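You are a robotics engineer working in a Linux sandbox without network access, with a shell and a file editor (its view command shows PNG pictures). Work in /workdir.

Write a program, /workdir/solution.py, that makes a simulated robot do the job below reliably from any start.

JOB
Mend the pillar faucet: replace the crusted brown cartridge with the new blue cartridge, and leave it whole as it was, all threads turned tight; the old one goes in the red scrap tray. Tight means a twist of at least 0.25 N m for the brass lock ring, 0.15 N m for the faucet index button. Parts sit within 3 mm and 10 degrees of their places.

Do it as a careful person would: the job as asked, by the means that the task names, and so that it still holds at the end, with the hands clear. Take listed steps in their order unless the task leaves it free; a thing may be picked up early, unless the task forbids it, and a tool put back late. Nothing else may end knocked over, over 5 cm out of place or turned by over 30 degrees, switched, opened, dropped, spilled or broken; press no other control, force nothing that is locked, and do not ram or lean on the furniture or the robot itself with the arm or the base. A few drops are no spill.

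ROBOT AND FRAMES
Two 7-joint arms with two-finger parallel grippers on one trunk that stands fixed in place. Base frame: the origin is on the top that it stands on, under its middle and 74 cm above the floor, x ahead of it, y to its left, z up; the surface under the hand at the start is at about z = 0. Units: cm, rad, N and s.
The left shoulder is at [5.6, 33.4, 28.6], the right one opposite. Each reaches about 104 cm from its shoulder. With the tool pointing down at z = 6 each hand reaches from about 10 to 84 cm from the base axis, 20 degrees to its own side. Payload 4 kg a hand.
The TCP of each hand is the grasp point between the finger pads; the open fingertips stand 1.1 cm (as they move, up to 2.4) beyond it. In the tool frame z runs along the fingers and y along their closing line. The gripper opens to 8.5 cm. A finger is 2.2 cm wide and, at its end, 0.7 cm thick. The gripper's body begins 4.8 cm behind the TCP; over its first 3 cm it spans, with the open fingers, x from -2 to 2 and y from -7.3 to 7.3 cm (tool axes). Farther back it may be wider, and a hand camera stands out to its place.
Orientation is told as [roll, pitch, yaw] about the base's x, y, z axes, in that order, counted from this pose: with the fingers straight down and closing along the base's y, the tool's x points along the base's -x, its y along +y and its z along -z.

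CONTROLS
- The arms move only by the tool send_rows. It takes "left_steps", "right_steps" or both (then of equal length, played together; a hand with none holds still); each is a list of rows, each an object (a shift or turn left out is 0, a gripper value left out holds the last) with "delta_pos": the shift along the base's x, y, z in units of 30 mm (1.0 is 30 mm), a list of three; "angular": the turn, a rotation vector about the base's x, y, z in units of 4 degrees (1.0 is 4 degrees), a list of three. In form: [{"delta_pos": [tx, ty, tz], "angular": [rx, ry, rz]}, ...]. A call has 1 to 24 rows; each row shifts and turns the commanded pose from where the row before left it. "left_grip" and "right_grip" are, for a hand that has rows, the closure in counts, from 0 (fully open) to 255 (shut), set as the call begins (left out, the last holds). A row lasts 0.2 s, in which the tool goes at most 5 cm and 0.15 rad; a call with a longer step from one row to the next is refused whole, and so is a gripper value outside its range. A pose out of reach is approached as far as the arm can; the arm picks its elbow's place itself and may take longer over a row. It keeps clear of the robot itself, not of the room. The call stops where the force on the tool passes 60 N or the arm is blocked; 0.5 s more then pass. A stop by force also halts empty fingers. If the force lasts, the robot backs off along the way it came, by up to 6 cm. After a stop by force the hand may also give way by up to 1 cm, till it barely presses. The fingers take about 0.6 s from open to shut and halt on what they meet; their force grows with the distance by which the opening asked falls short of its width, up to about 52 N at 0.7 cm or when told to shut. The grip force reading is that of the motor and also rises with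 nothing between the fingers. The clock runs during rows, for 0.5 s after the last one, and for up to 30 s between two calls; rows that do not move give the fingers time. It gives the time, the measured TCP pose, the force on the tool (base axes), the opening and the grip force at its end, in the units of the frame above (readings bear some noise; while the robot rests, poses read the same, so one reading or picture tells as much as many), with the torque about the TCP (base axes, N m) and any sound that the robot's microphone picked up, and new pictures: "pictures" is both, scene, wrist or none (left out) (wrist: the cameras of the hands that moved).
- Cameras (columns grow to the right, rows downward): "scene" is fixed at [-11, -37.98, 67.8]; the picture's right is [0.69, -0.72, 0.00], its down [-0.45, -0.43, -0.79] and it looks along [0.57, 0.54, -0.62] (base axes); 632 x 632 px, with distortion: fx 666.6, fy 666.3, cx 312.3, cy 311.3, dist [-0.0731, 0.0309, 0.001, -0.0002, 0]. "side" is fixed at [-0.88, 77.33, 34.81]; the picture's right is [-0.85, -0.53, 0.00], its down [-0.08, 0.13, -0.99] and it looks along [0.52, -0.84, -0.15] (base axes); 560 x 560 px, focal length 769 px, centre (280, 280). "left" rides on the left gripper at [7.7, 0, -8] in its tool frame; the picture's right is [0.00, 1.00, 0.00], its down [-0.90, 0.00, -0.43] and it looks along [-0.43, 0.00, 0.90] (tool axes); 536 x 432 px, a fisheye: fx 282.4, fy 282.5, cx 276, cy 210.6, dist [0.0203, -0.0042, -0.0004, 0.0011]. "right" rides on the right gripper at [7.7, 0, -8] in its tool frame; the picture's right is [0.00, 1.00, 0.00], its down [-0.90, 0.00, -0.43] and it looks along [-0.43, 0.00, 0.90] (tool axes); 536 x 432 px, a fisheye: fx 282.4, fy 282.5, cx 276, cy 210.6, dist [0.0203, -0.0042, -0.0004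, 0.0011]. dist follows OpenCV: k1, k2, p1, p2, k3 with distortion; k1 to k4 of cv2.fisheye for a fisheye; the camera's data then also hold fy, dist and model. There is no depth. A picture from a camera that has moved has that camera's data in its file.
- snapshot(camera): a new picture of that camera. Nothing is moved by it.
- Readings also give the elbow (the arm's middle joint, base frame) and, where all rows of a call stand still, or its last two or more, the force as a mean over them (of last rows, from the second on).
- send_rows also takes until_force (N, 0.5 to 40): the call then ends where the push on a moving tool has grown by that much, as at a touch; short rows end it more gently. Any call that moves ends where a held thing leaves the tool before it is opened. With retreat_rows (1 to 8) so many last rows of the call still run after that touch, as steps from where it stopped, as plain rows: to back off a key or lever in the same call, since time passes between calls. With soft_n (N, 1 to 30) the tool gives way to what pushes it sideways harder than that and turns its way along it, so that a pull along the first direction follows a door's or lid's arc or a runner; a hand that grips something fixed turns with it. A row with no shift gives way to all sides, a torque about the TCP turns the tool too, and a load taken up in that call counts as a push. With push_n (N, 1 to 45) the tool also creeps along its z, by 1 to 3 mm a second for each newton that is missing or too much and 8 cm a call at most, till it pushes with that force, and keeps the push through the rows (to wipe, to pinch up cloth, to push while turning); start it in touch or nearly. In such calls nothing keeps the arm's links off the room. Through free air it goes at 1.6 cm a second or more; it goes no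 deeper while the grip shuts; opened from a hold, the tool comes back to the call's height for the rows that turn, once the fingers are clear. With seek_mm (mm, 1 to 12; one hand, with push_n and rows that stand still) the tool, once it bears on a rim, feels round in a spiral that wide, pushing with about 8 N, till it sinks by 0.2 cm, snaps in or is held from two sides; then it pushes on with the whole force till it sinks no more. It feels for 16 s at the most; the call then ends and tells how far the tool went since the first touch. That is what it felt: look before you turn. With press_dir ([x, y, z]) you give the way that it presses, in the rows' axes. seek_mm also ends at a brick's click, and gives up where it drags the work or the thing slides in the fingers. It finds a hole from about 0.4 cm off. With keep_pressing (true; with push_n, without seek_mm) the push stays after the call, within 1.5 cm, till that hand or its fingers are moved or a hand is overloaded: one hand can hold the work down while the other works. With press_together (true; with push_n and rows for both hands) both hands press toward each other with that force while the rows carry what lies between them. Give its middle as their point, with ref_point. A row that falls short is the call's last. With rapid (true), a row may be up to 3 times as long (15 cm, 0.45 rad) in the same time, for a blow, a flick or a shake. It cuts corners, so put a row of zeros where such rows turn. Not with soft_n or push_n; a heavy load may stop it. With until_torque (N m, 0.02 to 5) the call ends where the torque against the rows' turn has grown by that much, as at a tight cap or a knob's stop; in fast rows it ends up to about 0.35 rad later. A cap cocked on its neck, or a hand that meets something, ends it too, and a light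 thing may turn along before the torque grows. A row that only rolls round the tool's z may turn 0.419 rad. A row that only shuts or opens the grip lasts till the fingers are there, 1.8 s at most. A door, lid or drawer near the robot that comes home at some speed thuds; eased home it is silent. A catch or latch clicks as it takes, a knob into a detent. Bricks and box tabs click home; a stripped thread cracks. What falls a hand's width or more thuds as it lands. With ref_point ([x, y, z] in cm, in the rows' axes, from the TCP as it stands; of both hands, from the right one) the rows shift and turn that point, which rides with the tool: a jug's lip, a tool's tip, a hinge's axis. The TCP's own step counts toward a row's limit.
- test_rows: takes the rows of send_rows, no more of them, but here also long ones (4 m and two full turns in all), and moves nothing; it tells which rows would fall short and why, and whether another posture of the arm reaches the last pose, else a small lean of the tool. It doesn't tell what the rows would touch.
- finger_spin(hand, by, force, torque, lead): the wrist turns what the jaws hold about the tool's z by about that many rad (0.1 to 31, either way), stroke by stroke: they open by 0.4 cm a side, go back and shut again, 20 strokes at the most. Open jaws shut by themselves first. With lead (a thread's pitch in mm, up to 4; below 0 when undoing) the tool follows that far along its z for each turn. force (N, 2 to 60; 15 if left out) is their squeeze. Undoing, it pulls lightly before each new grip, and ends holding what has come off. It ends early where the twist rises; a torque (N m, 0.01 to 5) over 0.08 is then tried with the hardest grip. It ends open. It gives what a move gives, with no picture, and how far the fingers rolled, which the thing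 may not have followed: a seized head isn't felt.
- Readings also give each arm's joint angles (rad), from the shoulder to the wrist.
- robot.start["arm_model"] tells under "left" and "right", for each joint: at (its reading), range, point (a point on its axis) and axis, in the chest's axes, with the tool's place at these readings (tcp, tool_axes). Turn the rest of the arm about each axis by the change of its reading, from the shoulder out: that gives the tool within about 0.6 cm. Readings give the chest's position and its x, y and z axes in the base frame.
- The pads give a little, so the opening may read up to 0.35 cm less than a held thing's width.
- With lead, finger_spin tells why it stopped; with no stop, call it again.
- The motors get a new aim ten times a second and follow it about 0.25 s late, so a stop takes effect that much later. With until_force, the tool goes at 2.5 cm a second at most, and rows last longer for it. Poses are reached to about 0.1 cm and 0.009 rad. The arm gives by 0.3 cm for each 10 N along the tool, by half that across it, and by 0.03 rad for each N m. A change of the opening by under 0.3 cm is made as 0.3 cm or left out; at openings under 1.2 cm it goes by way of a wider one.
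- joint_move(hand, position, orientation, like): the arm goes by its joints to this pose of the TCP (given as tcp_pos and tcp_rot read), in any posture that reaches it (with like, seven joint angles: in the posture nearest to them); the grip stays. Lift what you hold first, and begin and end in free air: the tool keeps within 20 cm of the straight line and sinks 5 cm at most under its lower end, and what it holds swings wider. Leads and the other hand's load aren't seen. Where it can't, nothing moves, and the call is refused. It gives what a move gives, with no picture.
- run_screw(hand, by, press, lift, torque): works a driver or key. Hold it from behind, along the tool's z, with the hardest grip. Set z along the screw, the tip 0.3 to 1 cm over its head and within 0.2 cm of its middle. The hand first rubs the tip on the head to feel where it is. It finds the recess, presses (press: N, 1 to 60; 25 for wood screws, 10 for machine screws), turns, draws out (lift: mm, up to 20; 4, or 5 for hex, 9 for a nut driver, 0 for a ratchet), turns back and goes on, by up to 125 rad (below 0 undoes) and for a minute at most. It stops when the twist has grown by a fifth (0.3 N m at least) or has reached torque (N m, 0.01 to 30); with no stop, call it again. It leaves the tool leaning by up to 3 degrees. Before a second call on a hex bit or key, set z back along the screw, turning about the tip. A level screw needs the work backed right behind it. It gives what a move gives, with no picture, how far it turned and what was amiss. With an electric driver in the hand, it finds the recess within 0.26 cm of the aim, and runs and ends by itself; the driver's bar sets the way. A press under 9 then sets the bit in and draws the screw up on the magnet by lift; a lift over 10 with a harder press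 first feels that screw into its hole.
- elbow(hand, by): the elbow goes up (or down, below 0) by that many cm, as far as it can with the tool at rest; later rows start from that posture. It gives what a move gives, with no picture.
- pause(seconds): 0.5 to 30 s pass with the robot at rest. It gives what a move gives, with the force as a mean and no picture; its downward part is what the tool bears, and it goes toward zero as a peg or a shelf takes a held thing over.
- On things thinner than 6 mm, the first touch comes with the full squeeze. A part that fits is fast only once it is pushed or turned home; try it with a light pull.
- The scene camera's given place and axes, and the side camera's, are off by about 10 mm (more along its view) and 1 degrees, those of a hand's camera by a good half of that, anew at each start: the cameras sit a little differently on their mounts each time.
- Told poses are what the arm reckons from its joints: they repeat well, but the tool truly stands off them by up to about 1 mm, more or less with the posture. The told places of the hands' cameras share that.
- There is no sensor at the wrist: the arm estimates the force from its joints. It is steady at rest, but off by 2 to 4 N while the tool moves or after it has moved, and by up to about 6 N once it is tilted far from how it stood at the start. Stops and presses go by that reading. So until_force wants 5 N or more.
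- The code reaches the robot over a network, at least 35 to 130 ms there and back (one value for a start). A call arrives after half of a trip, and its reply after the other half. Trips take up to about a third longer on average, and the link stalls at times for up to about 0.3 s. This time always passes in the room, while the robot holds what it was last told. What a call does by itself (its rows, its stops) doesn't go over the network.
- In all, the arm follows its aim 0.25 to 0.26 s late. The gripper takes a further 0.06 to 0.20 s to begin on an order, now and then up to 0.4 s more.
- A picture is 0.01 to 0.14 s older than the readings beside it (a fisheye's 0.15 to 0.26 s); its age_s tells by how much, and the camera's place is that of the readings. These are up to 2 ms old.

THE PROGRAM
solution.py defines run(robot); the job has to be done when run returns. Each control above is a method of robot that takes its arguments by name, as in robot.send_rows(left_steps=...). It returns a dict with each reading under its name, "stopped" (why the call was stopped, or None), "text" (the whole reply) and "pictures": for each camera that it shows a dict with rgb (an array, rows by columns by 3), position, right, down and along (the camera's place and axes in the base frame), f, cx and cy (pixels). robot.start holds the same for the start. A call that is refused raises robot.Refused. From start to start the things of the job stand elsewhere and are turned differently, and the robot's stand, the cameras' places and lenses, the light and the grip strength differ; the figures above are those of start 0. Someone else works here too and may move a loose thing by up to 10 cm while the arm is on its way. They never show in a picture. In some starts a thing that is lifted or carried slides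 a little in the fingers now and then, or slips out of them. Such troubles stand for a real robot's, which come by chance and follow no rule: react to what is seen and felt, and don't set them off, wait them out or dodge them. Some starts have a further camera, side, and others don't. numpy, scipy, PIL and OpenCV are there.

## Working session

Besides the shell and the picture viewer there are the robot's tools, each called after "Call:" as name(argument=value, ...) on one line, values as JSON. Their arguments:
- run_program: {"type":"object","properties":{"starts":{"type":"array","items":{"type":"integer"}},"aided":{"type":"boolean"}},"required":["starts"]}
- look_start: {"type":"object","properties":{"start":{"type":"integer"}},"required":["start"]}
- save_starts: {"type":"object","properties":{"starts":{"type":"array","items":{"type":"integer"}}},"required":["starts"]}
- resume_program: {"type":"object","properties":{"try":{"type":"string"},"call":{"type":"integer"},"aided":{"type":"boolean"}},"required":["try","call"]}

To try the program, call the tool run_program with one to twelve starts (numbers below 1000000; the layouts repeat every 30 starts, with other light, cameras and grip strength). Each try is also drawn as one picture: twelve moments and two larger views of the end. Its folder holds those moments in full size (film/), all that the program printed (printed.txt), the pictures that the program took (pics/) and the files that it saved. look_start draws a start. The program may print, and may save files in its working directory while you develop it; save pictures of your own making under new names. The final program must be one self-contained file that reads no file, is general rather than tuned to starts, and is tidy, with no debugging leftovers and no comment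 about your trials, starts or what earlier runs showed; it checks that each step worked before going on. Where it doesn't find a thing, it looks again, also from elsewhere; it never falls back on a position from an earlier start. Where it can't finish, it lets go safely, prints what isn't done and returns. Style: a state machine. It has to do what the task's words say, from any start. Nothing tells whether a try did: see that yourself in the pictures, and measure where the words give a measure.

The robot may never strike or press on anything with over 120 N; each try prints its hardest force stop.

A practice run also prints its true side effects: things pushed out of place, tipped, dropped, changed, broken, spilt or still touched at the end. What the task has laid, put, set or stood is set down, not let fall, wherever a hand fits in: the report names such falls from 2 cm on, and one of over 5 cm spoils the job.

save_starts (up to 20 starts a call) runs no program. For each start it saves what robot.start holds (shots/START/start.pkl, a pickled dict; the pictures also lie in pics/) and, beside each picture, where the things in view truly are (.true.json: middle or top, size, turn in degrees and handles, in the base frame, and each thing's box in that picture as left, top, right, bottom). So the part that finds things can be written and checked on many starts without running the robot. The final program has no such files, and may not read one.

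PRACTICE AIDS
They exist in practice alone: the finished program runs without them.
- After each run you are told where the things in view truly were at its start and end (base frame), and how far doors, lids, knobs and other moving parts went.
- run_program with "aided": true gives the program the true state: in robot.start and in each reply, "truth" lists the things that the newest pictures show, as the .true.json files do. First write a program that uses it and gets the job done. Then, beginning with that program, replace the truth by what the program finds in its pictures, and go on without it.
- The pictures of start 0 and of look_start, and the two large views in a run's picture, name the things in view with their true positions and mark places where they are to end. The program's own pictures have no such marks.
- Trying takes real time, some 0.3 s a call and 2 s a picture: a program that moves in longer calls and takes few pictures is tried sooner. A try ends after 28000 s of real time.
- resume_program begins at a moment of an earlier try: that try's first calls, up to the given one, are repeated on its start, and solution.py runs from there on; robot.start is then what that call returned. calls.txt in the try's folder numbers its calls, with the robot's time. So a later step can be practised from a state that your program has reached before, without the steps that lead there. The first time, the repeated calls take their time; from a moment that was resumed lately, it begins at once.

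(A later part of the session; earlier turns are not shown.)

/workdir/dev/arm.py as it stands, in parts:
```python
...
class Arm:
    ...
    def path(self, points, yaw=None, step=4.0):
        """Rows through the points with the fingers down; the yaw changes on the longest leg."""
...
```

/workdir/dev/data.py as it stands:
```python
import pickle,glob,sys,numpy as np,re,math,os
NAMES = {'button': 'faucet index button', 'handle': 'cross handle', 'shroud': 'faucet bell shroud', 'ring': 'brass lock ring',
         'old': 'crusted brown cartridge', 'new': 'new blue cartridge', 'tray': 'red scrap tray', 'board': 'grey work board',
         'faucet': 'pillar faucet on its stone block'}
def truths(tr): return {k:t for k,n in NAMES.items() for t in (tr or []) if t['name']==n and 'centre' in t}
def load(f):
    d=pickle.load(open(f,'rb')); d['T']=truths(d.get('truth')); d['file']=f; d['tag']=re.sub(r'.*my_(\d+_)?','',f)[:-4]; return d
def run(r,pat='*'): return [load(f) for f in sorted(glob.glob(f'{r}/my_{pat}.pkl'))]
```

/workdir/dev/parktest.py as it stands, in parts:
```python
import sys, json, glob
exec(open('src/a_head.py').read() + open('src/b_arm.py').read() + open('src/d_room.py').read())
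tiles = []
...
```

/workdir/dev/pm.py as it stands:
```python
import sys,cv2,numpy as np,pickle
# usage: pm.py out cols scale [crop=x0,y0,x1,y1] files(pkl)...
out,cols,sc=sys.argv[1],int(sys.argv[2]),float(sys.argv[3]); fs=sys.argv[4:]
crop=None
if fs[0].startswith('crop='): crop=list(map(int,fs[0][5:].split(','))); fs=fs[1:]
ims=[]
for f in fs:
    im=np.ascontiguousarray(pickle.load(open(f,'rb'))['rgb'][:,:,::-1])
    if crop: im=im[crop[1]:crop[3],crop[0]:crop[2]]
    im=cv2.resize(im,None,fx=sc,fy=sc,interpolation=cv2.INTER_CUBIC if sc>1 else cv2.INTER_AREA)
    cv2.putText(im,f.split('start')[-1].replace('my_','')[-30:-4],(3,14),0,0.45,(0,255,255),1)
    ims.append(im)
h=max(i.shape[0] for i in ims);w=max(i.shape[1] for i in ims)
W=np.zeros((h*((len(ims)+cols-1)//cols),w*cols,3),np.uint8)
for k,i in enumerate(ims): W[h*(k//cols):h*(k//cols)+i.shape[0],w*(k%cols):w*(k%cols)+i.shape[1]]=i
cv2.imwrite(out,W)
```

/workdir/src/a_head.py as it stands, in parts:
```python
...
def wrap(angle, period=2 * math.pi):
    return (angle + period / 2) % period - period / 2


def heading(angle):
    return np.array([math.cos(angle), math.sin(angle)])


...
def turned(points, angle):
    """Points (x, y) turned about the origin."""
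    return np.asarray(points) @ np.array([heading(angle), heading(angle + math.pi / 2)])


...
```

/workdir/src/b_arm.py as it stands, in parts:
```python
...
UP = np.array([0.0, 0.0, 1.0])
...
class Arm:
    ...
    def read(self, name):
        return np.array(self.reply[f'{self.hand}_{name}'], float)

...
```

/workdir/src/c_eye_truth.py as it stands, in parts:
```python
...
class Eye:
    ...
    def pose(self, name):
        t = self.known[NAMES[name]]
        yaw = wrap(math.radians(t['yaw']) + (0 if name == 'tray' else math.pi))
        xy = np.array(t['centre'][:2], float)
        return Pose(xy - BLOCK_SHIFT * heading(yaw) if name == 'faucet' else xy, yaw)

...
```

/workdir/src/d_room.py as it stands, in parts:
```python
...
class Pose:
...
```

View /workdir/v/a.png

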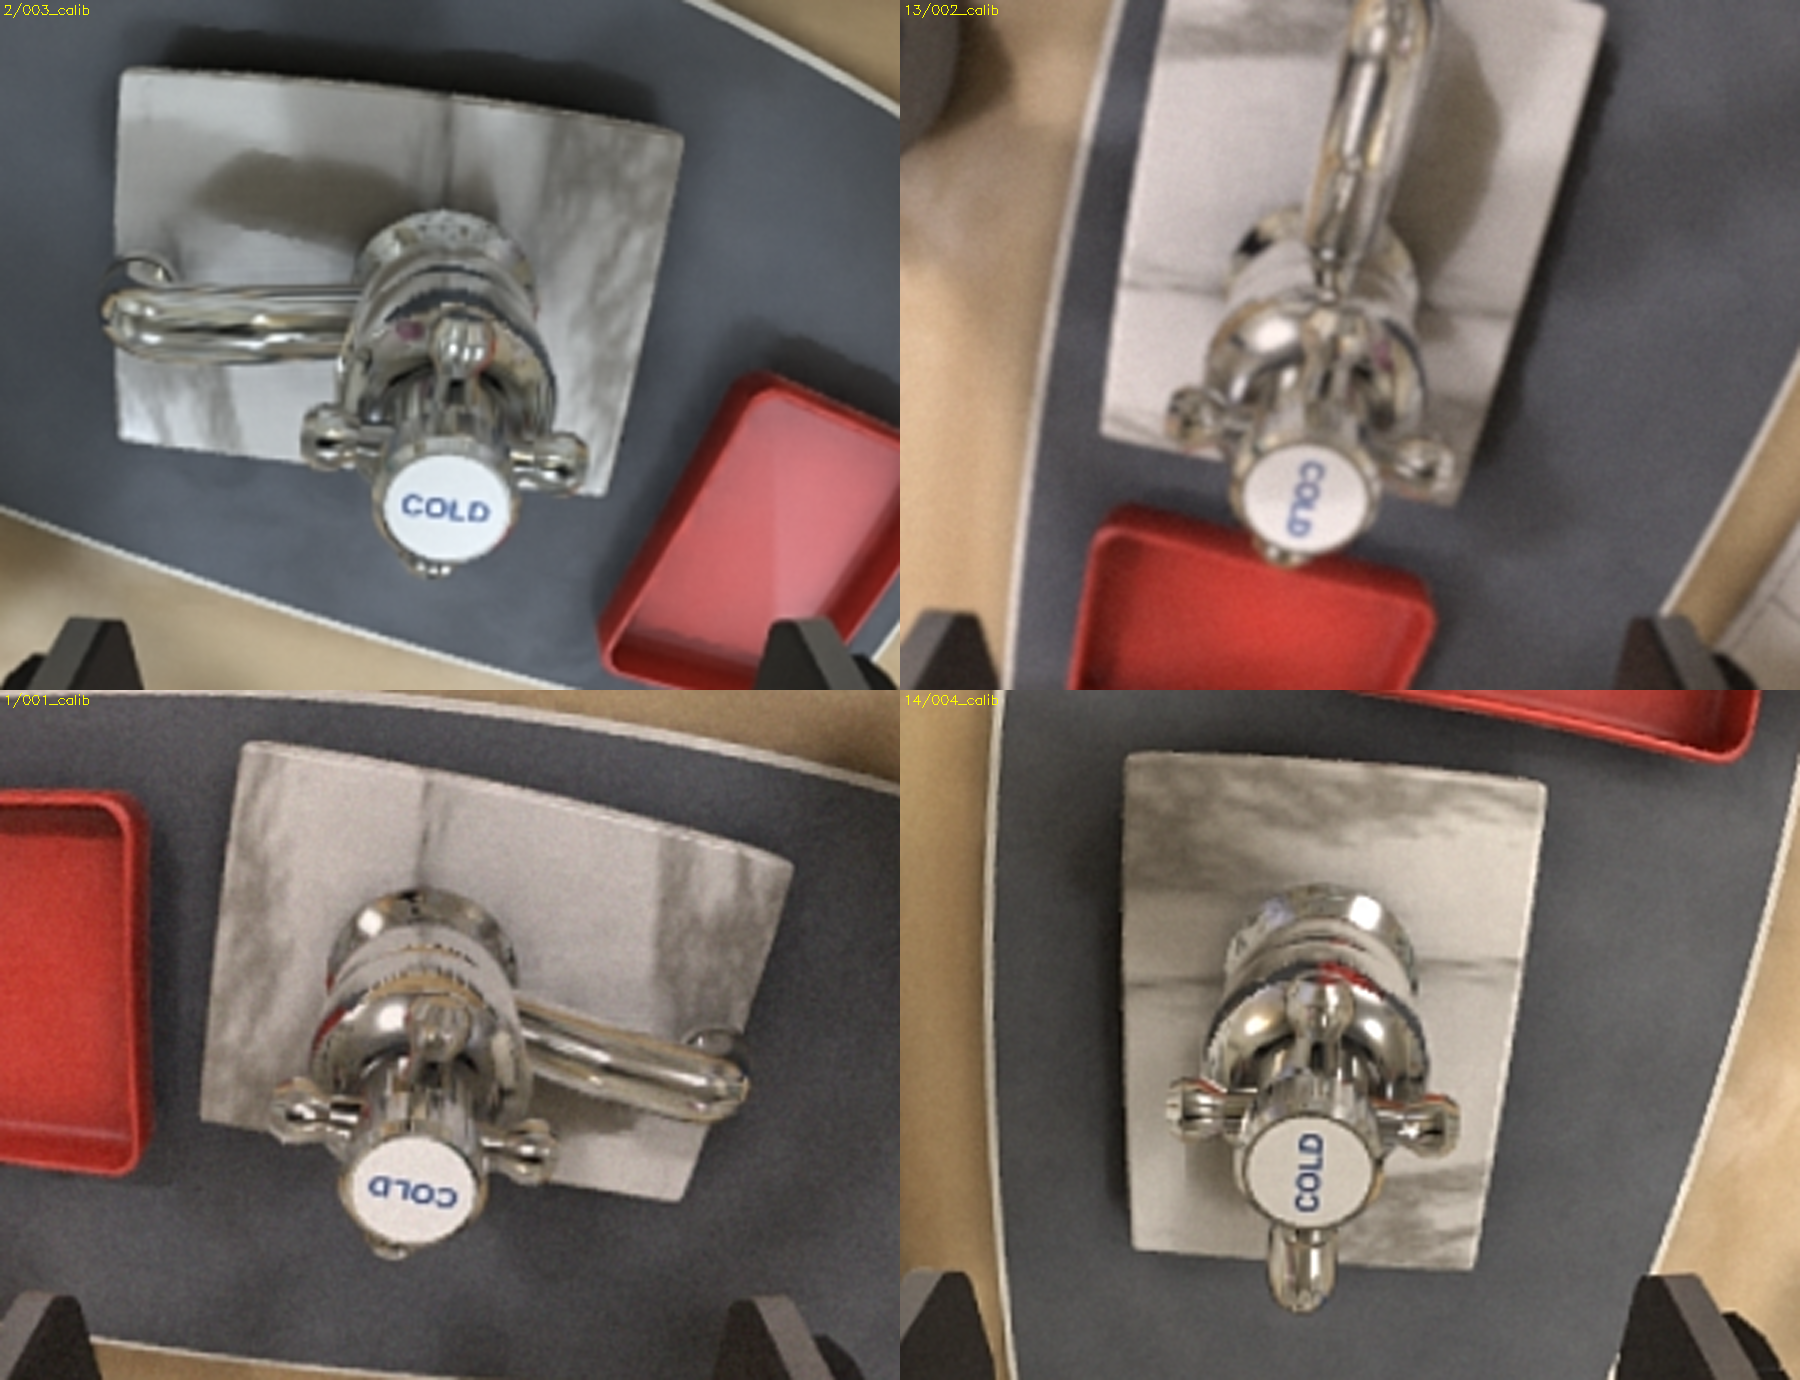

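```bash
cd /workdir && python - <<'E'
import sys; sys.path.insert(0,'dev')
from data import *
for s in (1,2,3,7,13):
    d=run(f'runs/020_start{s}','000*')[0]
    print({k:(np.round(v,4).tolist() if k not in('model',) else v) for k,v in d.items() if k not in('rgb','truth','T','file','tag','R')}, d['rgb'].shape)
    A=np.array([d['right'],d['down'],d['along']]); print('  ortho err',np.abs(A@A.T-np.eye(3)).max(), 'cam in tool',np.round(d['R'].T@(np.array(d['position'])-d['tcp']),3), np.round(d['R'].T@A[2],4))
E
python dev/pm.py v/a.png 4 3 crop=196,180,356,330 runs/020_start{2,7,14,20}/my_*pick_handle* runs/020_start{2,7,14,20}/my_*pick_shroud*  runs/020_start{1,3,8,13}/my_*set_handle*
```

```text
{'position': [21.34, 8.05, 39.92], 'right': [0.0002, 1.0, -0.0007], 'down': [0.9024, 0.0001, 0.4309], 'along': [0.4309, -0.0007, -0.9024], 'f': 282.4, 'cx': 276.0, 'cy': 210.6, 'fy': 282.5, 'dist': [0.0203, -0.0042, -0.0004, 0.0011], 'model': 'fisheye', 'age_s': 0.207, 'tcp': [28.97, 8.06, 31.96], 'w': 8.51} (432, 536, 3)
  ortho err 2.1150000000000002e-05 cam in tool [ 7.63  -0.026 -7.96 ] [-0.4309  0.0011  0.9024]
{'position': [21.24, 8.05, 39.89], 'right': [0.0032, 1.0, -0.0023], 'down': [0.9011, -0.0018, 0.4337], 'along': [0.4336, -0.0034, -0.9011], 'f': 282.4, 'cx': 276.0, 'cy': 210.6, 'fy': 282.5, 'dist': [0.0203, -0.0042, -0.0004, 0.0011], 'model': 'fisheye', 'age_s': 0.232, 'tcp': [28.99, 8.05, 31.95], 'w': 8.52} (432, 536, 3)
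  ortho err 8.601000000000021e-05 cam in tool [ 7.718 -0.031 -7.971] [-4.300e-01 -7.000e-04  9.028e-01]
{'position': [21.36, 8.0, 39.92], 'right': [0.0004, 1.0, -0.0031], 'down': [0.9031, 0.0009, 0.4294], 'along': [0.4294, -0.003, -0.9031], 'f': 282.4, 'cx': 276.0, 'cy': 210.6, 'fy': 282.5, 'dist': [0.0203, -0.0042, -0.0004, 0.0011], 'model': 'fisheye', 'age_s': 0.205, 'tcp': [29.01, 7.99, 31.92], 'w': 8.52} (432, 536, 3)
  ortho err 6.989999999999991e-05 cam in tool [ 7.666 -0.022 -7.985] [-4.312e-01  6.000e-04  9.022e-01]
{'position': [21.29, 8.05, 39.86], 'right': [-0.003, 1.0, -0.0001], 'down': [0.9024, 0.0028, 0.4311], 'along': [0.4311, 0.0012, -0.9024], 'f': 282.4, 'cx': 276.0, 'cy': 210.6, 'fy': 282.5, 'dist': [0.0203, -0.0042, -0.0004, 0.0011], 'model': 'fisheye', 'age_s': 0.195, 'tcp': [29.03, 8.02, 31.96], 'w': 8.53} (432, 536, 3)
  ortho err 0.00018081000000003122 cam in tool [ 7.708  0.045 -7.931] [-4.275e-01  3.000e-04  9.041e-01]
{'position': [21.28, 8.04, 39.94], 'right': [0.0024, 1.0, 0.001], 'down': [0.903, -0.0026, 0.4297], 'along': [0.4297, -0.0001, -0.903], 'f': 282.4, 'cx': 276.0, 'cy': 210.6, 'fy': 282.5, 'dist': [0.0203, -0.0042, -0.0004, 0.0011], 'model': 'fisheye', 'age_s': 0.225, 'tcp': [28.95, 8.04, 31.94], 'w': 8.51} (432, 536, 3)
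  ortho err 5.785000000013696e-05 cam in tool [ 7.678  0.    -7.992] [-4.306e-01 -1.000e-04  9.026e-01]
```

View /workdir/v/a.png

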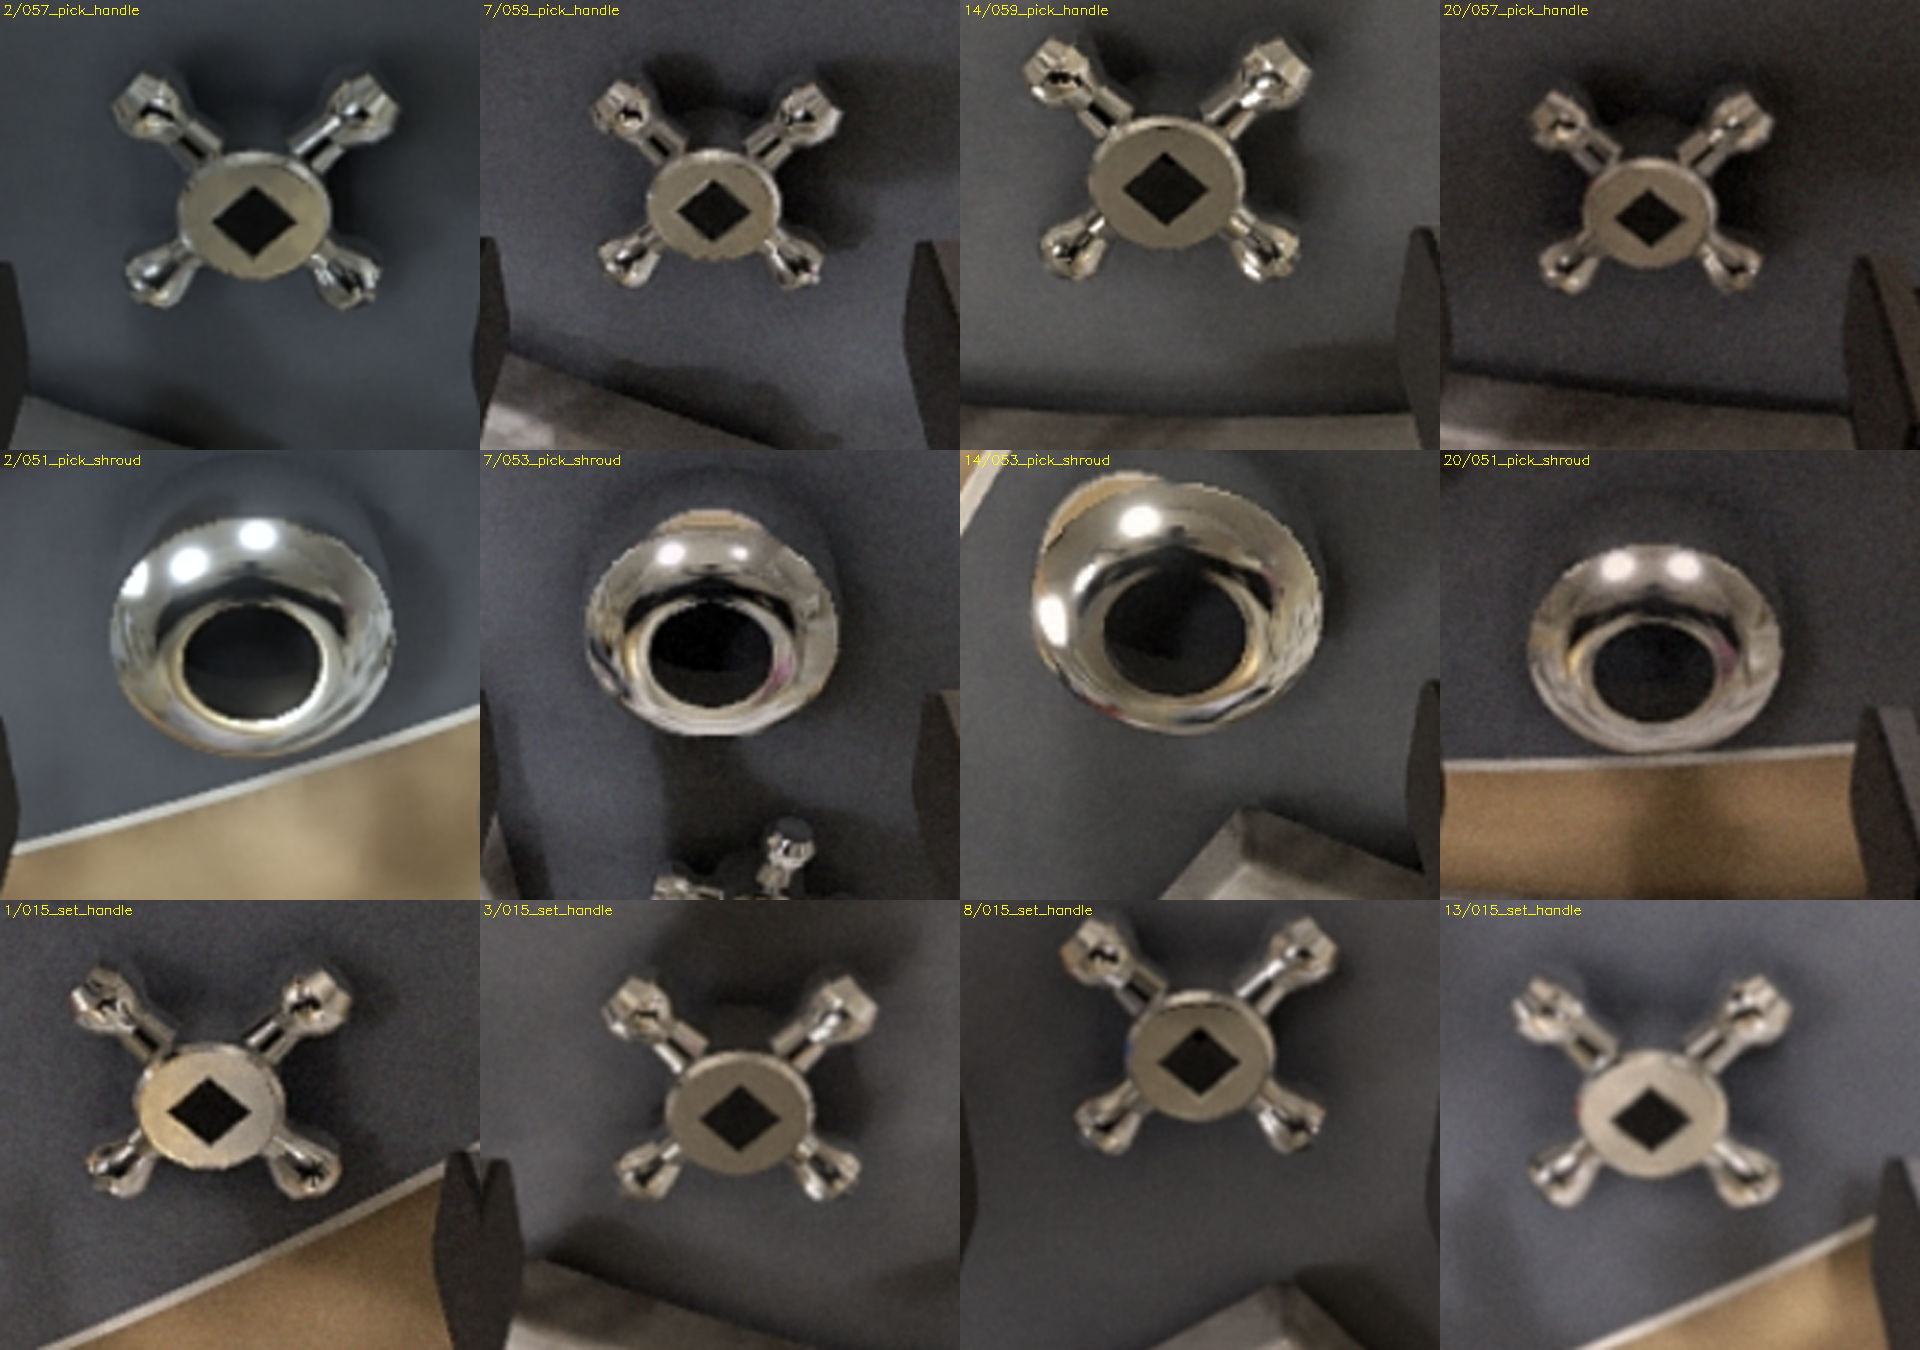

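```bash
cd /workdir && python - <<'E'
import sys; sys.path.insert(0,'dev')
from data import *
P=[];Z=[];X=[]
for s in (2,7,14):
  for d in run(f'runs/020_start{s}'):
    A=np.array([d['right'],d['down'],d['along']]); P.append(d['R'].T@(np.array(d['position'])-d['tcp'])); Z.append(d['R'].T@A[2]); X.append(d['R'].T@A[0])
for a in (P,Z,X): print(np.round(np.median(a,0),4),np.round(np.std(a,0),4))
E
cat > src/c_sight.py <<'E'


# ---------------------------------------------------------------------------- pictures

@dataclass
class Outline:
    """Edge points of a level shape, with unit steps from its strong to its weak side in the channel."""
    points: np.ndarray
    steps: np.ndarray
    channel: str = 'light'

    def __add__(self, other):
        return Outline(np.vstack([self.points, other.points]), np.vstack([self.steps, other.steps]), self.channel)

    def __neg__(self):
        return Outline(self.points, -self.steps, self.channel)

    def at(self, pose, z):
        """The points and steps in the base frame."""
        level = np.zeros((len(self.points), 1))
        return np.hstack([pose.place(self.points), level + z]), np.hstack([turned(self.steps, pose.yaw), level])


def circle(radius, count=48, channel='light'):
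    steps = np.array([heading(2 * math.pi * k / count) for k in range(count)])
    return Outline(radius * steps, steps, channel)


def rectangle(half, corner, spacing, middle=(0.0, 0.0), channel='light'):
    points, steps = [], []
    for side in range(4):
        out, along = heading(side * math.pi / 2), heading((side + 1) * math.pi / 2)
        length = half[(side + 1) % 2] - corner
        for place in np.linspace(-length, length, round(2 * length / spacing) + 1):
            points.append(middle + half[side % 2] * out + place * along)
            steps.append(out)
    return Outline(np.array(points), np.array(steps), channel)


def sample(image, pixels):
    """The image's values at these (column, row) places; NaN beyond its border."""
    flat = np.asarray(pixels, np.float32).reshape(-1, pixels.shape[-2], 2)
    return cv2.remap(image, flat, None, cv2.INTER_LINEAR, borderValue=math.nan).reshape(pixels.shape[:-1])


class View:
    """A picture of the hand camera. mount is how the camera stands off its told place: shift and turn."""

    def __init__(self, picture, mount):
        self.mount = mount
        self.told_place = np.array(picture['position'], float)
        self.told_axes = Rotation.from_matrix([picture['right'], picture['down'], picture['along']]).as_matrix()
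        self.focal = np.array([picture['f'], picture['fy']])
        self.centre = np.array([picture['cx'], picture['cy']])
        self.distortion = np.array(picture['dist'], float)
        red, green, blue = np.moveaxis(cv2.GaussianBlur(picture['rgb'].astype(np.float32), (0, 0), 0.6), -1, 0)
        light = (red + green + blue) / 3
        self.channels = {'light': light, 'red': red - (green + blue) / 2, 'blue': blue - red, 'brass': red - blue}

    @property
    def place(self):
        return self.told_place + self.mount[:3] @ self.told_axes

    @property
    def axes(self):
        return Rotation.from_rotvec(self.mount[3:]).as_matrix() @ self.told_axes

    def project(self, points):
        seen = (points - self.place) @ self.axes.T
        aside = np.linalg.norm(seen[..., :2], axis=-1, keepdims=True) + 1e-9
        angle = np.arctan2(aside, seen[..., 2:])
        bent = angle * np.polyval([*self.distortion[::-1], 1.0], angle ** 2)
        return self.centre + self.focal * seen[..., :2] * bent / aside

    def plan(self, channel, middle, cells, cell, z):
        """The level z as seen from above, [x index, y index], within so many cells of middle."""
        span = np.arange(-cells, cells + 1) * cell
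        x, y = np.meshgrid(middle[0] + span, middle[1] + span, indexing='ij')
        return sample(self.channels[channel], self.project(np.stack([x, y, np.full_like(x, z)], axis=-1)))

    def search(self, outline, z, near, reach, yaws=(0.0,), cell=0.1):
        """The pose within reach of near at which most of the outline lies on edges, and that share."""
        size = math.ceil(np.linalg.norm(outline.points, axis=1).max() / cell) + 1
        cells = size + math.ceil(reach / cell)
        plan = cv2.GaussianBlur(self.plan(outline.channel, near, cells, cell, z), (5, 5), 1.0)
        light = cv2.GaussianBlur(self.plan('light', near, cells, cell, z), (5, 5), 1.0)
        slope = np.nan_to_num(np.stack(np.gradient(plan), axis=-1) / (light[..., None] + 15))
        slope /= np.linalg.norm(slope, axis=-1, keepdims=True) + 0.03
        best = -1.0, None
        for yaw in yaws:
            kernel = np.zeros((2 * size + 1, 2 * size + 1, 2), np.float32)
            np.add.at(kernel, tuple(np.rint(turned(outline.points, yaw) / cell + size).astype(int).T), -turned(outline.steps, yaw))
            fit = cv2.matchTemplate(slope.astype(np.float32), kernel, cv2.TM_CCORR) / len(outline.points)
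            index = np.array(np.unravel_index(np.argmax(fit), fit.shape))
            if fit.max() > best[0]:
                best = float(fit.max()), Pose(near + (index + size - cells) * cell, yaw)
        return best[::-1]

    def trace(self, outline, pose, z, reach):
        """Edges within reach (pixels) of the outline: which points have one, where, and across which line."""
        points, steps = outline.at(pose, z)
        pixels = self.project(points)
        along = self.project(points + 0.01 * np.cross(UP, steps)) - pixels
        along /= np.linalg.norm(along, axis=1, keepdims=True)
        across = along[:, ::-1] * (1, -1)
        across *= np.sign(np.sum(across * (self.project(points + 0.01 * steps) - pixels), axis=1, keepdims=True))
        offsets = np.arange(-reach - 1, reach + 1.1, 0.25)
        lines = pixels[:, None] + offsets[:, None] * across[:, None]
        values = np.mean([sample(self.channels[outline.channel], lines + side * along[:, None]) for side in (-1, 0, 1)], axis=0)
        fall = np.nan_to_num(values[:, :-6] - values[:, 6:], nan=-1.0)
        rows, peak = np.arange(len(fall)), np.argmax(fall, axis=1)
        inner = np.clip(peak, 1, fall.shape[1] - 2)
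        before, top, after = (fall[rows, inner + k] for k in (-1, 0, 1))
        offset = offsets[inner + 3] + 0.125 * (before - after) / np.minimum(before - 2 * top + after, -1e-6)
        edges = pixels + np.clip(offset, -reach, reach)[:, None] * across
        found = (peak == inner) & (top > 0.09 * (sample(self.channels['light'], edges[None])[0] + 15))
        return found, edges[found], across[found]

    def misses(self, outline, pose, z, traced):
        """By how many pixels each traced edge lies beyond the outline."""
        found, edges, across = traced
        return np.sum((edges - self.project(outline.at(pose, z)[0][found])) * across, axis=1)

    def refine(self, outline, pose, z, turns=True, reaches=(4.0, 2.0)):
        """The pose that puts the outline on the edges near it, and the share of it that then lies on one."""
        state = np.array([*pose.xy, pose.yaw, 0.0])
        for reach in reaches:
            traced = self.trace(outline, Pose(state[:2], state[2]), z, reach)
            if traced[0].sum() < 8:
                return pose, 0.0

            def residuals(s):
                return np.append(self.misses(outline, Pose(s[:2], s[2]), z, traced) - s[3],
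                                 [0.3 * s[3], (0.1 if turns else 1e3) * (s[2] - pose.yaw)])
            fit = least_squares(residuals, state, loss='cauchy', f_scale=0.15 * reach + 0.1)
            state = fit.x
        self.last = state, fit.fun  # DEV
        return Pose(state[:2], state[2]), float(np.sum(np.abs(fit.fun[:-2]) < 0.8) / len(outline.points))
E
cat > dev/env.py <<'E'
import sys,os; sys.path.insert(0,'/workdir/dev')
from data import *
src=''.join(open('/workdir/src/'+f).read() for f in ('a_head.py','b_arm.py','d_room.py','c_sight.py','c_eye.py') if os.path.exists('/workdir/src/'+f))
exec(compile(src,'sol','exec'))
LOG=lambda *a: None
def tpose(d,k):
    t=d['T'][k]; yaw=wrap(math.radians(t['yaw'])+(0 if k=='tray' else math.pi)); xy=np.array(t['centre'][:2],float)
    return Pose(xy-2*heading(yaw) if k=='faucet' else xy,yaw)
def draw(d,v,items,sc=2,crop=None):
    im=cv2.resize(np.ascontiguousarray(d['rgb'][:,:,::-1]),None,fx=sc,fy=sc,interpolation=cv2.INTER_CUBIC)
    for pts,col in items:
        for p in pts:
            if np.all(np.isfinite(p)) and np.abs(p).max()<2000: cv2.circle(im,tuple(np.rint(((p+0.5)*sc-0.5)*16).astype(int).tolist()),16,col,-1,cv2.LINE_AA,4)
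    if crop: im=im[crop[1]*sc:crop[3]*sc,crop[0]*sc:crop[2]*sc].copy()
    cv2.putText(im,d['file'].split('start')[-1].replace('my_','')[:-4],(3,14),0,0.45,(0,255,255),1)
    return im
def grid(ims,cols,out='/workdir/v/a.png'):
    h=max(i.shape[0] for i in ims);w=max(i.shape[1] for i in ims)
    W=np.zeros((h*((len(ims)+cols-1)//cols),w*cols,3),np.uint8)
    for k,i in enumerate(ims): W[h*(k//cols):h*(k//cols)+i.shape[0],w*(k%cols):w*(k%cols)+i.shape[1]]=i
    cv2.imwrite(out,W)
E
cat > dev/t1.py <<'E'
from env import *
import time
BOARD=-rectangle((26.1,13.1),1.5,0.7)
BLOCK=rectangle((8.45,6.15),0.5,0.3,(2,0))
DISC=circle(1.05)
TRAY=rectangle((5,6.5),1.2,0.4,channel='red')
files=sorted(glob.glob('runs/020_start*/my_000*'))+sorted(glob.glob('runs/019_start*/my_o.pkl'))
for f in files:
    d=load(f); v=View(d,np.zeros(6)); t0=time.time(); out=[]
    for k,o,z,near,reach,yaws,cell in (('board',BOARD,0.8,(29,8),16,np.pi/2+np.arange(-0.4,0.41,0.02),0.4),('faucet',BLOCK,2.8,(29,4),22,np.pi/2+np.arange(-1.55,1.56,0.05),0.25),('tray',TRAY,3.2,(27,0),30,np.arange(0,np.pi,0.08),0.3)):
        p,s=v.search(o,z,np.array(near,float),reach,yaws,cell); p,q=v.refine(o,p,z); t=tpose(d,k)
        out.append(f"{k} {np.round(p.xy-t.xy,2)} {math.degrees(wrap(p.yaw-t.yaw,np.pi)):.1f} s{s:.2f} q{q:.2f} g{v.last[0][3]:.1f}")
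        if k=='faucet':
            p,s=v.search(DISC,15.1,p.xy,5,cell=0.1); p,q=v.refine(DISC,p,15.1,False); out.append(f"disc {np.round(p.xy-t.xy,2)} s{s:.2f} q{q:.2f} g{v.last[0][3]:.1f}")
    print(f.split('/')[1][4:],'|'.join(out),f'{time.time()-t0:.1f}s')
E
python dev/t1.py
```

```text
[ 7.6982 -0.0085 -7.9447] [0.0318 0.0324 0.0199]
[-4.304e-01 -8.000e-04  9.026e-01] [0.0012 0.001  0.0006]
[-1.e-04  1.e+00  8.e-04] [0.0014 0.     0.0011]
start1 board [-0.34 -0.88] 0.1 s0.83 q0.84 g-0.9|faucet [-0.32 -0.61] -0.0 s0.84 q0.97 g1.2|disc [-0.07 -0.57] s0.81 q1.00 g0.4|tray [-0.41 -0.79] 0.3 s0.88 q0.88 g1.3 0.8s
start13 board [-0.14 -0.35] -0.4 s0.71 q0.84 g-0.9|faucet [-0.23 -0.64] -0.5 s0.77 q0.94 g1.5|disc [-0.25 -0.88] s0.77 q1.00 g0.5|tray [-0.19 -0.84] -0.6 s0.86 q0.86 g1.1 0.8s
start14 board [-0.33 -0.83] 0.3 s0.82 q0.84 g-1.4|faucet [-0.45 -1.16] -0.1 s0.73 q0.83 g1.7|disc [-0.17 -1.34] s0.78 q1.00 g0.4|tray [-0.58 -1.47] -0.3 s0.85 q0.99 g1.0 0.7s
start2 board [0.18 0.22] -0.5 s0.83 q0.84 g-1.2|faucet [0.13 0.3 ] -0.1 s0.73 q0.82 g1.6|disc [0.38 0.14] s0.79 q1.00 g0.8|tray [0.02 0.07] -0.6 s0.89 q0.97 g0.9 0.7s
start20 board [-0.45  0.07] 0.2 s0.49 q0.10 g-1.9|faucet [ 0.37 -0.94] -1.0 s0.85 q0.97 g-0.7|disc [ 0.51 -0.76] s0.82 q0.96 g0.1|tray [ 0.36 -0.31] -1.5 s0.90 q0.62 g0.1 0.8s
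start3 board [-0.23  0.18] -0.3 s0.83 q0.84 g-0.6|faucet [-0.21  0.36] -0.6 s0.79 q0.92 g1.1|disc [0.1  0.34] s0.78 q0.96 g0.5|tray [-0.26  0.28] -0.3 s0.88 q1.00 g1.0 0.8s
start7 board [0.65 0.82] 0.1 s0.57 q0.51 g-0.6|faucet [ 0.27 -0.08] -0.3 s0.85 q0.95 g-0.9|disc [ 0.3  -0.05] s0.82 q0.92 g-0.1|tray [0.47 0.73] 0.1 s0.91 q0.77 g1.1 0.8s
start8 board [-0.98 -0.24] -0.1 s0.79 q0.98 g-0.1|faucet [-1.03 -0.19] -0.1 s0.81 q0.96 g0.7|disc [-0.89 -0.07] s0.80 q1.00 g0.5|tray [-0.93 -0.14] -0.3 s0.89 q1.00 g0.8 0.7s
start1 board [-0.38 -0.34] 0.1 s0.83 q0.81 g-1.0|faucet [-0.33 -0.57] 0.0 s0.84 q0.97 g1.3|disc [-0.07 -0.54] s0.82 q1.00 g0.4|tray [-0.42 -0.76] 0.3 s0.88 q0.93 g1.3 0.7s
start11 board [-0.54  0.32] -0.2 s0.79 q0.84 g-1.0|faucet [-0.55  0.4 ] -1.0 s0.81 q0.95 g1.2|disc [-0.33  0.35] s0.80 q1.00 g0.4|tray [-0.71  0.27] -0.2 s0.89 q1.00 g0.8 0.7s
start13 board [-0.04 -0.34] -0.3 s0.69 q0.84 g-0.9|faucet [-0.15 -0.65] -0.5 s0.78 q0.94 g1.5|disc [-0.2  -0.88] s0.76 q1.00 g0.5|tray [-0.09 -0.85] -0.6 s0.86 q0.85 g1.1 0.7s
start14 board [-0.32 -0.82] 0.3 s0.82 q0.84 g-1.5|faucet [-0.33 -1.17] -0.1 s0.72 q0.52 g1.3|disc [-0.15 -1.36] s0.78 q1.00 g0.4|tray [-0.57 -1.47] -0.3 s0.86 q1.00 g1.0 0.7s
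start19 board [-0.55  0.85] 0.4 s0.72 q0.99 g0.9|faucet [-0.55  0.66] -0.1 s0.87 q0.98 g0.2|disc [-0.44  0.53] s0.83 q1.00 g0.0|tray [-0.47  0.85] 0.5 s0.90 q0.89 g0.3 0.7s
start20 board [ 0.44 -1.05] -0.2 s0.48 q0.50 g2.0|faucet [ 0.34 -0.87] -0.8 s0.85 q0.97 g-0.7|disc [ 0.49 -0.71] s0.82 q0.98 g0.1|tray [ 0.33 -0.43] 0.3 s0.90 q0.73 g-0.3 0.7s
start21 board [-0.01  0.34] -0.2 s0.78 q0.24 g-1.9|faucet [-0.04  0.53] 0.4 s0.76 q0.72 g1.8|disc [-0.05  0.42] s0.80 q1.00 g0.6|tray [-0.08  0.14] -0.4 s0.84 q0.85 g1.7 0.7s
start3 board [-0.02  0.17] -0.3 s0.83 q0.87 g-0.5|faucet [-0.03  0.34] -0.6 s0.80 q0.91 g1.1|disc [0.23 0.35] s0.79 q0.94 g0.5|tray [-0.09  0.28] -0.4 s0.88 q1.00 g1.0 0.7s
start7 board [0.52 0.56] 0.1 s0.56 q0.50 g0.4|faucet [ 0.29 -0.11] -0.3 s0.85 q0.96 g-0.9|disc [ 0.31 -0.06] s0.82 q0.92 g-0.1|tray [0.49 0.7 ] 0.1 s0.91 q0.77 g1.1 0.7s
start8 board [-1.1  -0.14] -0.1 s0.77 q0.98 g-0.3|faucet [-1.13 -0.08] -0.1 s0.81 q0.98 g0.8|disc [-0.99  0.04] s0.79 q1.00 g0.4|tray [-1.02 -0.07] -0.2 s0.89 q1.00 g0.8 0.7s
```

```bash
cd /workdir && cat > dev/t2.py <<'E'
from env import *
import time
BOARD=-rectangle((26.1,13.1),1.5,0.7)
BLOCK=rectangle((8.5,6.2),0.5,0.3,(2,0))
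DISC=circle(1.07)
def calib(ds,useboard=True,verbose=False):
    mount=np.zeros(6); vs=[View(d,mount) for d in ds]
    f0=tpose(ds[0],'faucet'); b0=tpose(ds[0],'board')
    sights=[]
    for v in vs:
        p,s=v.search(BLOCK,2.8,f0.xy,2.5,f0.yaw+np.arange(-2,3)*0.02,0.15); p,q=v.refine(BLOCK,p,2.8); sights.append((v,BLOCK,2.8,0,v.trace(BLOCK,p,2.8,3)))
        p,s=v.search(DISC,15.1,f0.xy,2.5,cell=0.07); p,q=v.refine(DISC,p,15.1,False); p.yaw=f0.yaw; sights.append((v,DISC,15.1,1,v.trace(DISC,p,15.1,2)))
    x=np.r_[np.zeros(6),f0.xy,f0.yaw,b0.xy,b0.yaw,0,0,0]
    def res(x):
        mount[:]=x[:6]; out=[x[:3]/2,x[3:6]*20,x[12:]*0.3,0.01*(x[9:12]-np.r_[b0.xy,b0.yaw])]
        for v,o,z,k,tr in sights:
            pose=Pose(x[6:8],x[8]) if k<2 else Pose(x[9:11],x[11])
            out.append(v.misses(o,pose,z,tr)-x[12+k])
        return np.concatenate(out)
    x=least_squares(res,x,loss='soft_l1',f_scale=0.5,x_scale='jac').x
    for reach in (3,2):
        mount[:]=x[:6]
        sights=[]
        if useboard:
            b,s=vs[0].search(BOARD,0.8,b0.xy,2,b0.yaw+np.arange(-3,4)*0.01,0.3);b,q=vs[0].refine(BOARD,b,0.8) if reach==3 else (Pose(x[9:11],x[11]),0); x[9:12]=[*b.xy,b.yaw]
        for v in vs:
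            p=Pose(x[6:8],x[8])
            sights+= [(v,BLOCK,2.8,0,v.trace(BLOCK,p,2.8,reach)),(v,DISC,15.1,1,v.trace(DISC,p,15.1,reach))]
            if useboard: sights.append((v,BOARD,0.8,2,v.trace(BOARD,b,0.8,reach+1)))
        fit=least_squares(res,x,loss='cauchy',f_scale=0.4,x_scale='jac'); x=fit.x
    res(x)
    return x,vs,sights,fit
if __name__=='__main__':
  for r in sorted(glob.glob('runs/020_start*')+glob.glob('runs/019_start*'),key=lambda r:int(r.split('start')[1])):
    ds=run(r,'00[0-4]*') if '020' in r else run(r,'o')+run(r,'c?')
    for ub in (0,1):
        t0=time.time(); x,vs,sights,fit=calib(ds,ub); t=tpose(ds[0],'faucet')
        print(r[5:],ub,np.round(x[:3],2),np.round(np.degrees(x[3:6]),2),'err',np.round(x[6:8]-t.xy,2),f'{math.degrees(x[8]-t.yaw):.1f}','g',np.round(x[12:],2),'med',np.round([np.median(np.abs(np.concatenate([v.misses(o,Pose(x[6:8],x[8]) if k<2 else Pose(x[9:11],x[11]),z,tr)-x[12+k] for v,o,z,k,tr in sights if k==kk]))) for kk in range(2+ub)],2),f'{time.time()-t0:.1f}s')
E
python dev/t2.py
```

```text
020_start1 0 [ 0.42 -0.31  0.79] [ 0.68 -0.46  0.17] err [0.07 0.03] 0.3 g [-0.16 -0.14  0.  ] med [0.2  0.21] 0.5s
020_start1 1 [ 0.44 -0.3   0.8 ] [ 0.64 -0.41  0.15] err [0.07 0.03] 0.2 g [-0.19 -0.15  0.28] med [0.2  0.24 0.14] 1.0s
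019_start1 0 [ 0.3  -0.33  0.73] [ 0.79 -0.81  1.  ] err [0.09 0.01] 1.3 g [-0.06 -0.08  0.  ] med [0.22 0.2 ] 0.8s
019_start1 1 [ 0.28 -0.3   0.78] [ 0.71 -0.88  1.18] err [0.09 0.01] 1.5 g [-0.15 -0.12  0.19] med [0.22 0.25 0.13] 1.1s
020_start2 0 [-0.18 -0.27  0.68] [-0.08 -0.02  0.82] err [-0.05  0.01] 0.8 g [-0.18 -0.07  0.  ] med [0.35 0.36] 0.8s
020_start2 1 [-0.17 -0.26  0.66] [-0.12  0.    0.89] err [-0.05  0.01] 0.8 g [-0.15 -0.07  0.4 ] med [0.33 0.39 0.16] 1.3s
020_start3 0 [-0.12 -0.57  0.14] [ 0.89  0.57 -1.78] err [-0.04  0.05] -2.4 g [0.75 0.42 0.  ] med [0.2  0.33] 1.4s
020_start3 1 [ 0.18 -0.43  0.37] [ 0.5   1.49 -3.61] err [-0.04  0.04] -4.5 g [ 0.29  0.09 -0.06] med [0.23 0.33 0.16] 1.2s
019_start3 0 [-0.35 -0.42  0.48] [ 0.48 -0.11 -0.26] err [-0.03  0.05] -0.8 g [0.03 0.13 0.  ] med [0.26 0.34] 0.7s
019_start3 1 [-0.4  -0.33  0.61] [ 0.27 -0.26  0.11] err [-0.05  0.04] -0.4 g [-0.2   0.05  0.74] med [0.3  0.41 0.13] 0.9s
020_start7 0 [-0.4  -0.28 -1.09] [ 0.08 -1.83  4.15] err [0.01 0.04] 4.2 g [-0.1   0.26 -0.  ] med [0.21 0.38] 1.2s
020_start7 1 [-0.41 -0.23 -0.98] [-0.05 -1.9   4.42] err [0.01 0.04] 4.5 g [-0.32  0.18  0.49] med [0.22 0.38 0.21] 1.3s
019_start7 0 [-0.2  -0.37 -1.17] [ 0.29 -1.31  2.98] err [0.02 0.08] 3.1 g [0.06 0.14 0.  ] med [0.29 0.34] 1.4s
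019_start7 1 [-0.16 -0.25 -0.94] [ 0.   -1.25  3.04] err [0.01 0.07] 3.2 g [-0.37  0.12  0.64] med [0.34 0.47 0.24] 1.2s
020_start8 0 [-0.05  0.58  0.51] [ 0.4  -0.13 -0.35] err [-0.01 -0.09] -0.6 g [ 0.29  0.12 -0.  ] med [0.22 0.3 ] 0.7s
020_start8 1 [0.   0.63 0.57] [ 0.24  0.02 -0.59] err [-0.01 -0.09] -0.9 g [0.16 0.01 0.2 ] med [0.23 0.35 0.22] 1.4s
019_start8 0 [0.21 0.59 0.65] [ 0.25  0.74 -1.99] err [-0.01 -0.1 ] -2.2 g [ 0.04 -0.1  -0.  ] med [0.18 0.32] 0.5s
019_start8 1 [0.23 0.61 0.66] [ 0.18  0.81 -2.11] err [-0.01 -0.1 ] -2.3 g [ 0.02 -0.14  0.41] med [0.19 0.32 0.15] 0.7s
019_start11 0 [ 0.01 -0.01  0.68] [ 0.47  0.45 -0.58] err [-0.05  0.08] -1.7 g [ 0.12 -0.06 -0.  ] med [0.28 0.4 ] 1.2s
019_start11 1 [0.11 0.06 0.75] [ 0.28  0.7  -1.01] err [-0.04  0.07] -2.2 g [-0.04 -0.22  0.33] med [0.26 0.42 0.16] 1.2s
020_start13 0 [ 0.51 -0.26  0.71] [ 0.07 -0.1   0.11] err [-0.05  0.01] -0.4 g [ 0.09 -0.01  0.  ] med [0.29 0.29] 0.6s
020_start13 1 [ 0.54 -0.22  0.75] [-0.02 -0.02  0.07] err [-0.06  0.01] -0.5 g [ 0.04 -0.06  0.75] med [0.27 0.34 0.17] 0.8s
019_start13 0 [ 0.49 -0.26  0.7 ] [ 0.01 -0.1   0.07] err [-0.02 -0.  ] -0.4 g [ 0.12  0.03 -0.  ] med [0.19 0.28] 0.7s
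019_start13 1 [ 0.5  -0.23  0.71] [-0.05 -0.08  0.05] err [-0.02 -0.  ] -0.4 g [0.1  0.01 0.63] med [0.19 0.3  0.13] 0.9s
020_start14 0 [0.48 0.19 0.89] [-0.02 -0.35  0.13] err [-0.02 -0.09] 0.2 g [ 0.17 -0.05 -0.  ] med [0.29 0.28] 0.7s
020_start14 1 [0.51 0.25 0.99] [-0.21 -0.27  0.1 ] err [-0.03 -0.09] 0.1 g [-0.14 -0.16  0.29] med [0.26 0.3  0.2 ] 1.8s
019_start14 0 [0.38 0.23 0.94] [-0.23 -0.48  0.14] err [-0.05 -0.08] 0.2 g [-0.07  0.01  0.  ] med [0.23 0.28] 0.6s
019_start14 1 [0.41 0.26 0.95] [-0.32 -0.42  0.24] err [-0.04 -0.08] 0.3 g [-0.11 -0.01  0.3 ] med [0.23 0.38 0.12] 0.8s
019_start19 0 [-0.31  0.15  0.11] [0.47 0.36 0.25] err [-0.02  0.06] -0.0 g [-0.21 -0.04  0.  ] med [0.26 0.26] 0.8s
019_start19 1 [-0.29  0.16  0.11] [0.47 0.4  0.25] err [-0.02  0.06] -0.1 g [-0.21 -0.04  0.74] med [0.27 0.24 0.17] 0.9s
020_start20 0 [ 0.45 -0.87 -1.3 ] [ 1.04 -0.57 -0.18] err [-0.08 -0.01] -0.9 g [0.23 0.1  0.  ] med [0.31 0.31] 0.8s
020_start20 1 [-4.93  0.51 -0.51] [  0.67 -16.53  32.64] err [-0.06 -0.08] 35.6 g [-0.04 -0.06  0.31] med [0.38 0.27 0.34] 1.3s
019_start20 0 [-2.57 -0.5  -1.02] [ 0.95 -9.12 17.47] err [-0.03 -0.07] 18.8 g [ 0.17  0.17 -0.  ] med [0.28 0.27] 1.5s
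019_start20 1 [-2.47 -0.52 -1.03] [ 0.95 -8.83 16.89] err [-0.03 -0.07] 18.1 g [ 0.17  0.17 -0.11] med [0.28 0.27 1.43] 1.6s
019_start21 0 [-0.36  0.04  1.23] [-0.49  0.18  0.1 ] err [0.03 0.  ] 0.5 g [-0.03 -0.03 -0.  ] med [0.18 0.37] 0.6s
019_start21 1 [-0.35  0.05  1.23] [-0.53  0.17  0.26] err [0.03 0.  ] 0.6 g [-0.02 -0.08  0.41] med [0.18 0.33 0.12] 1.7s
```

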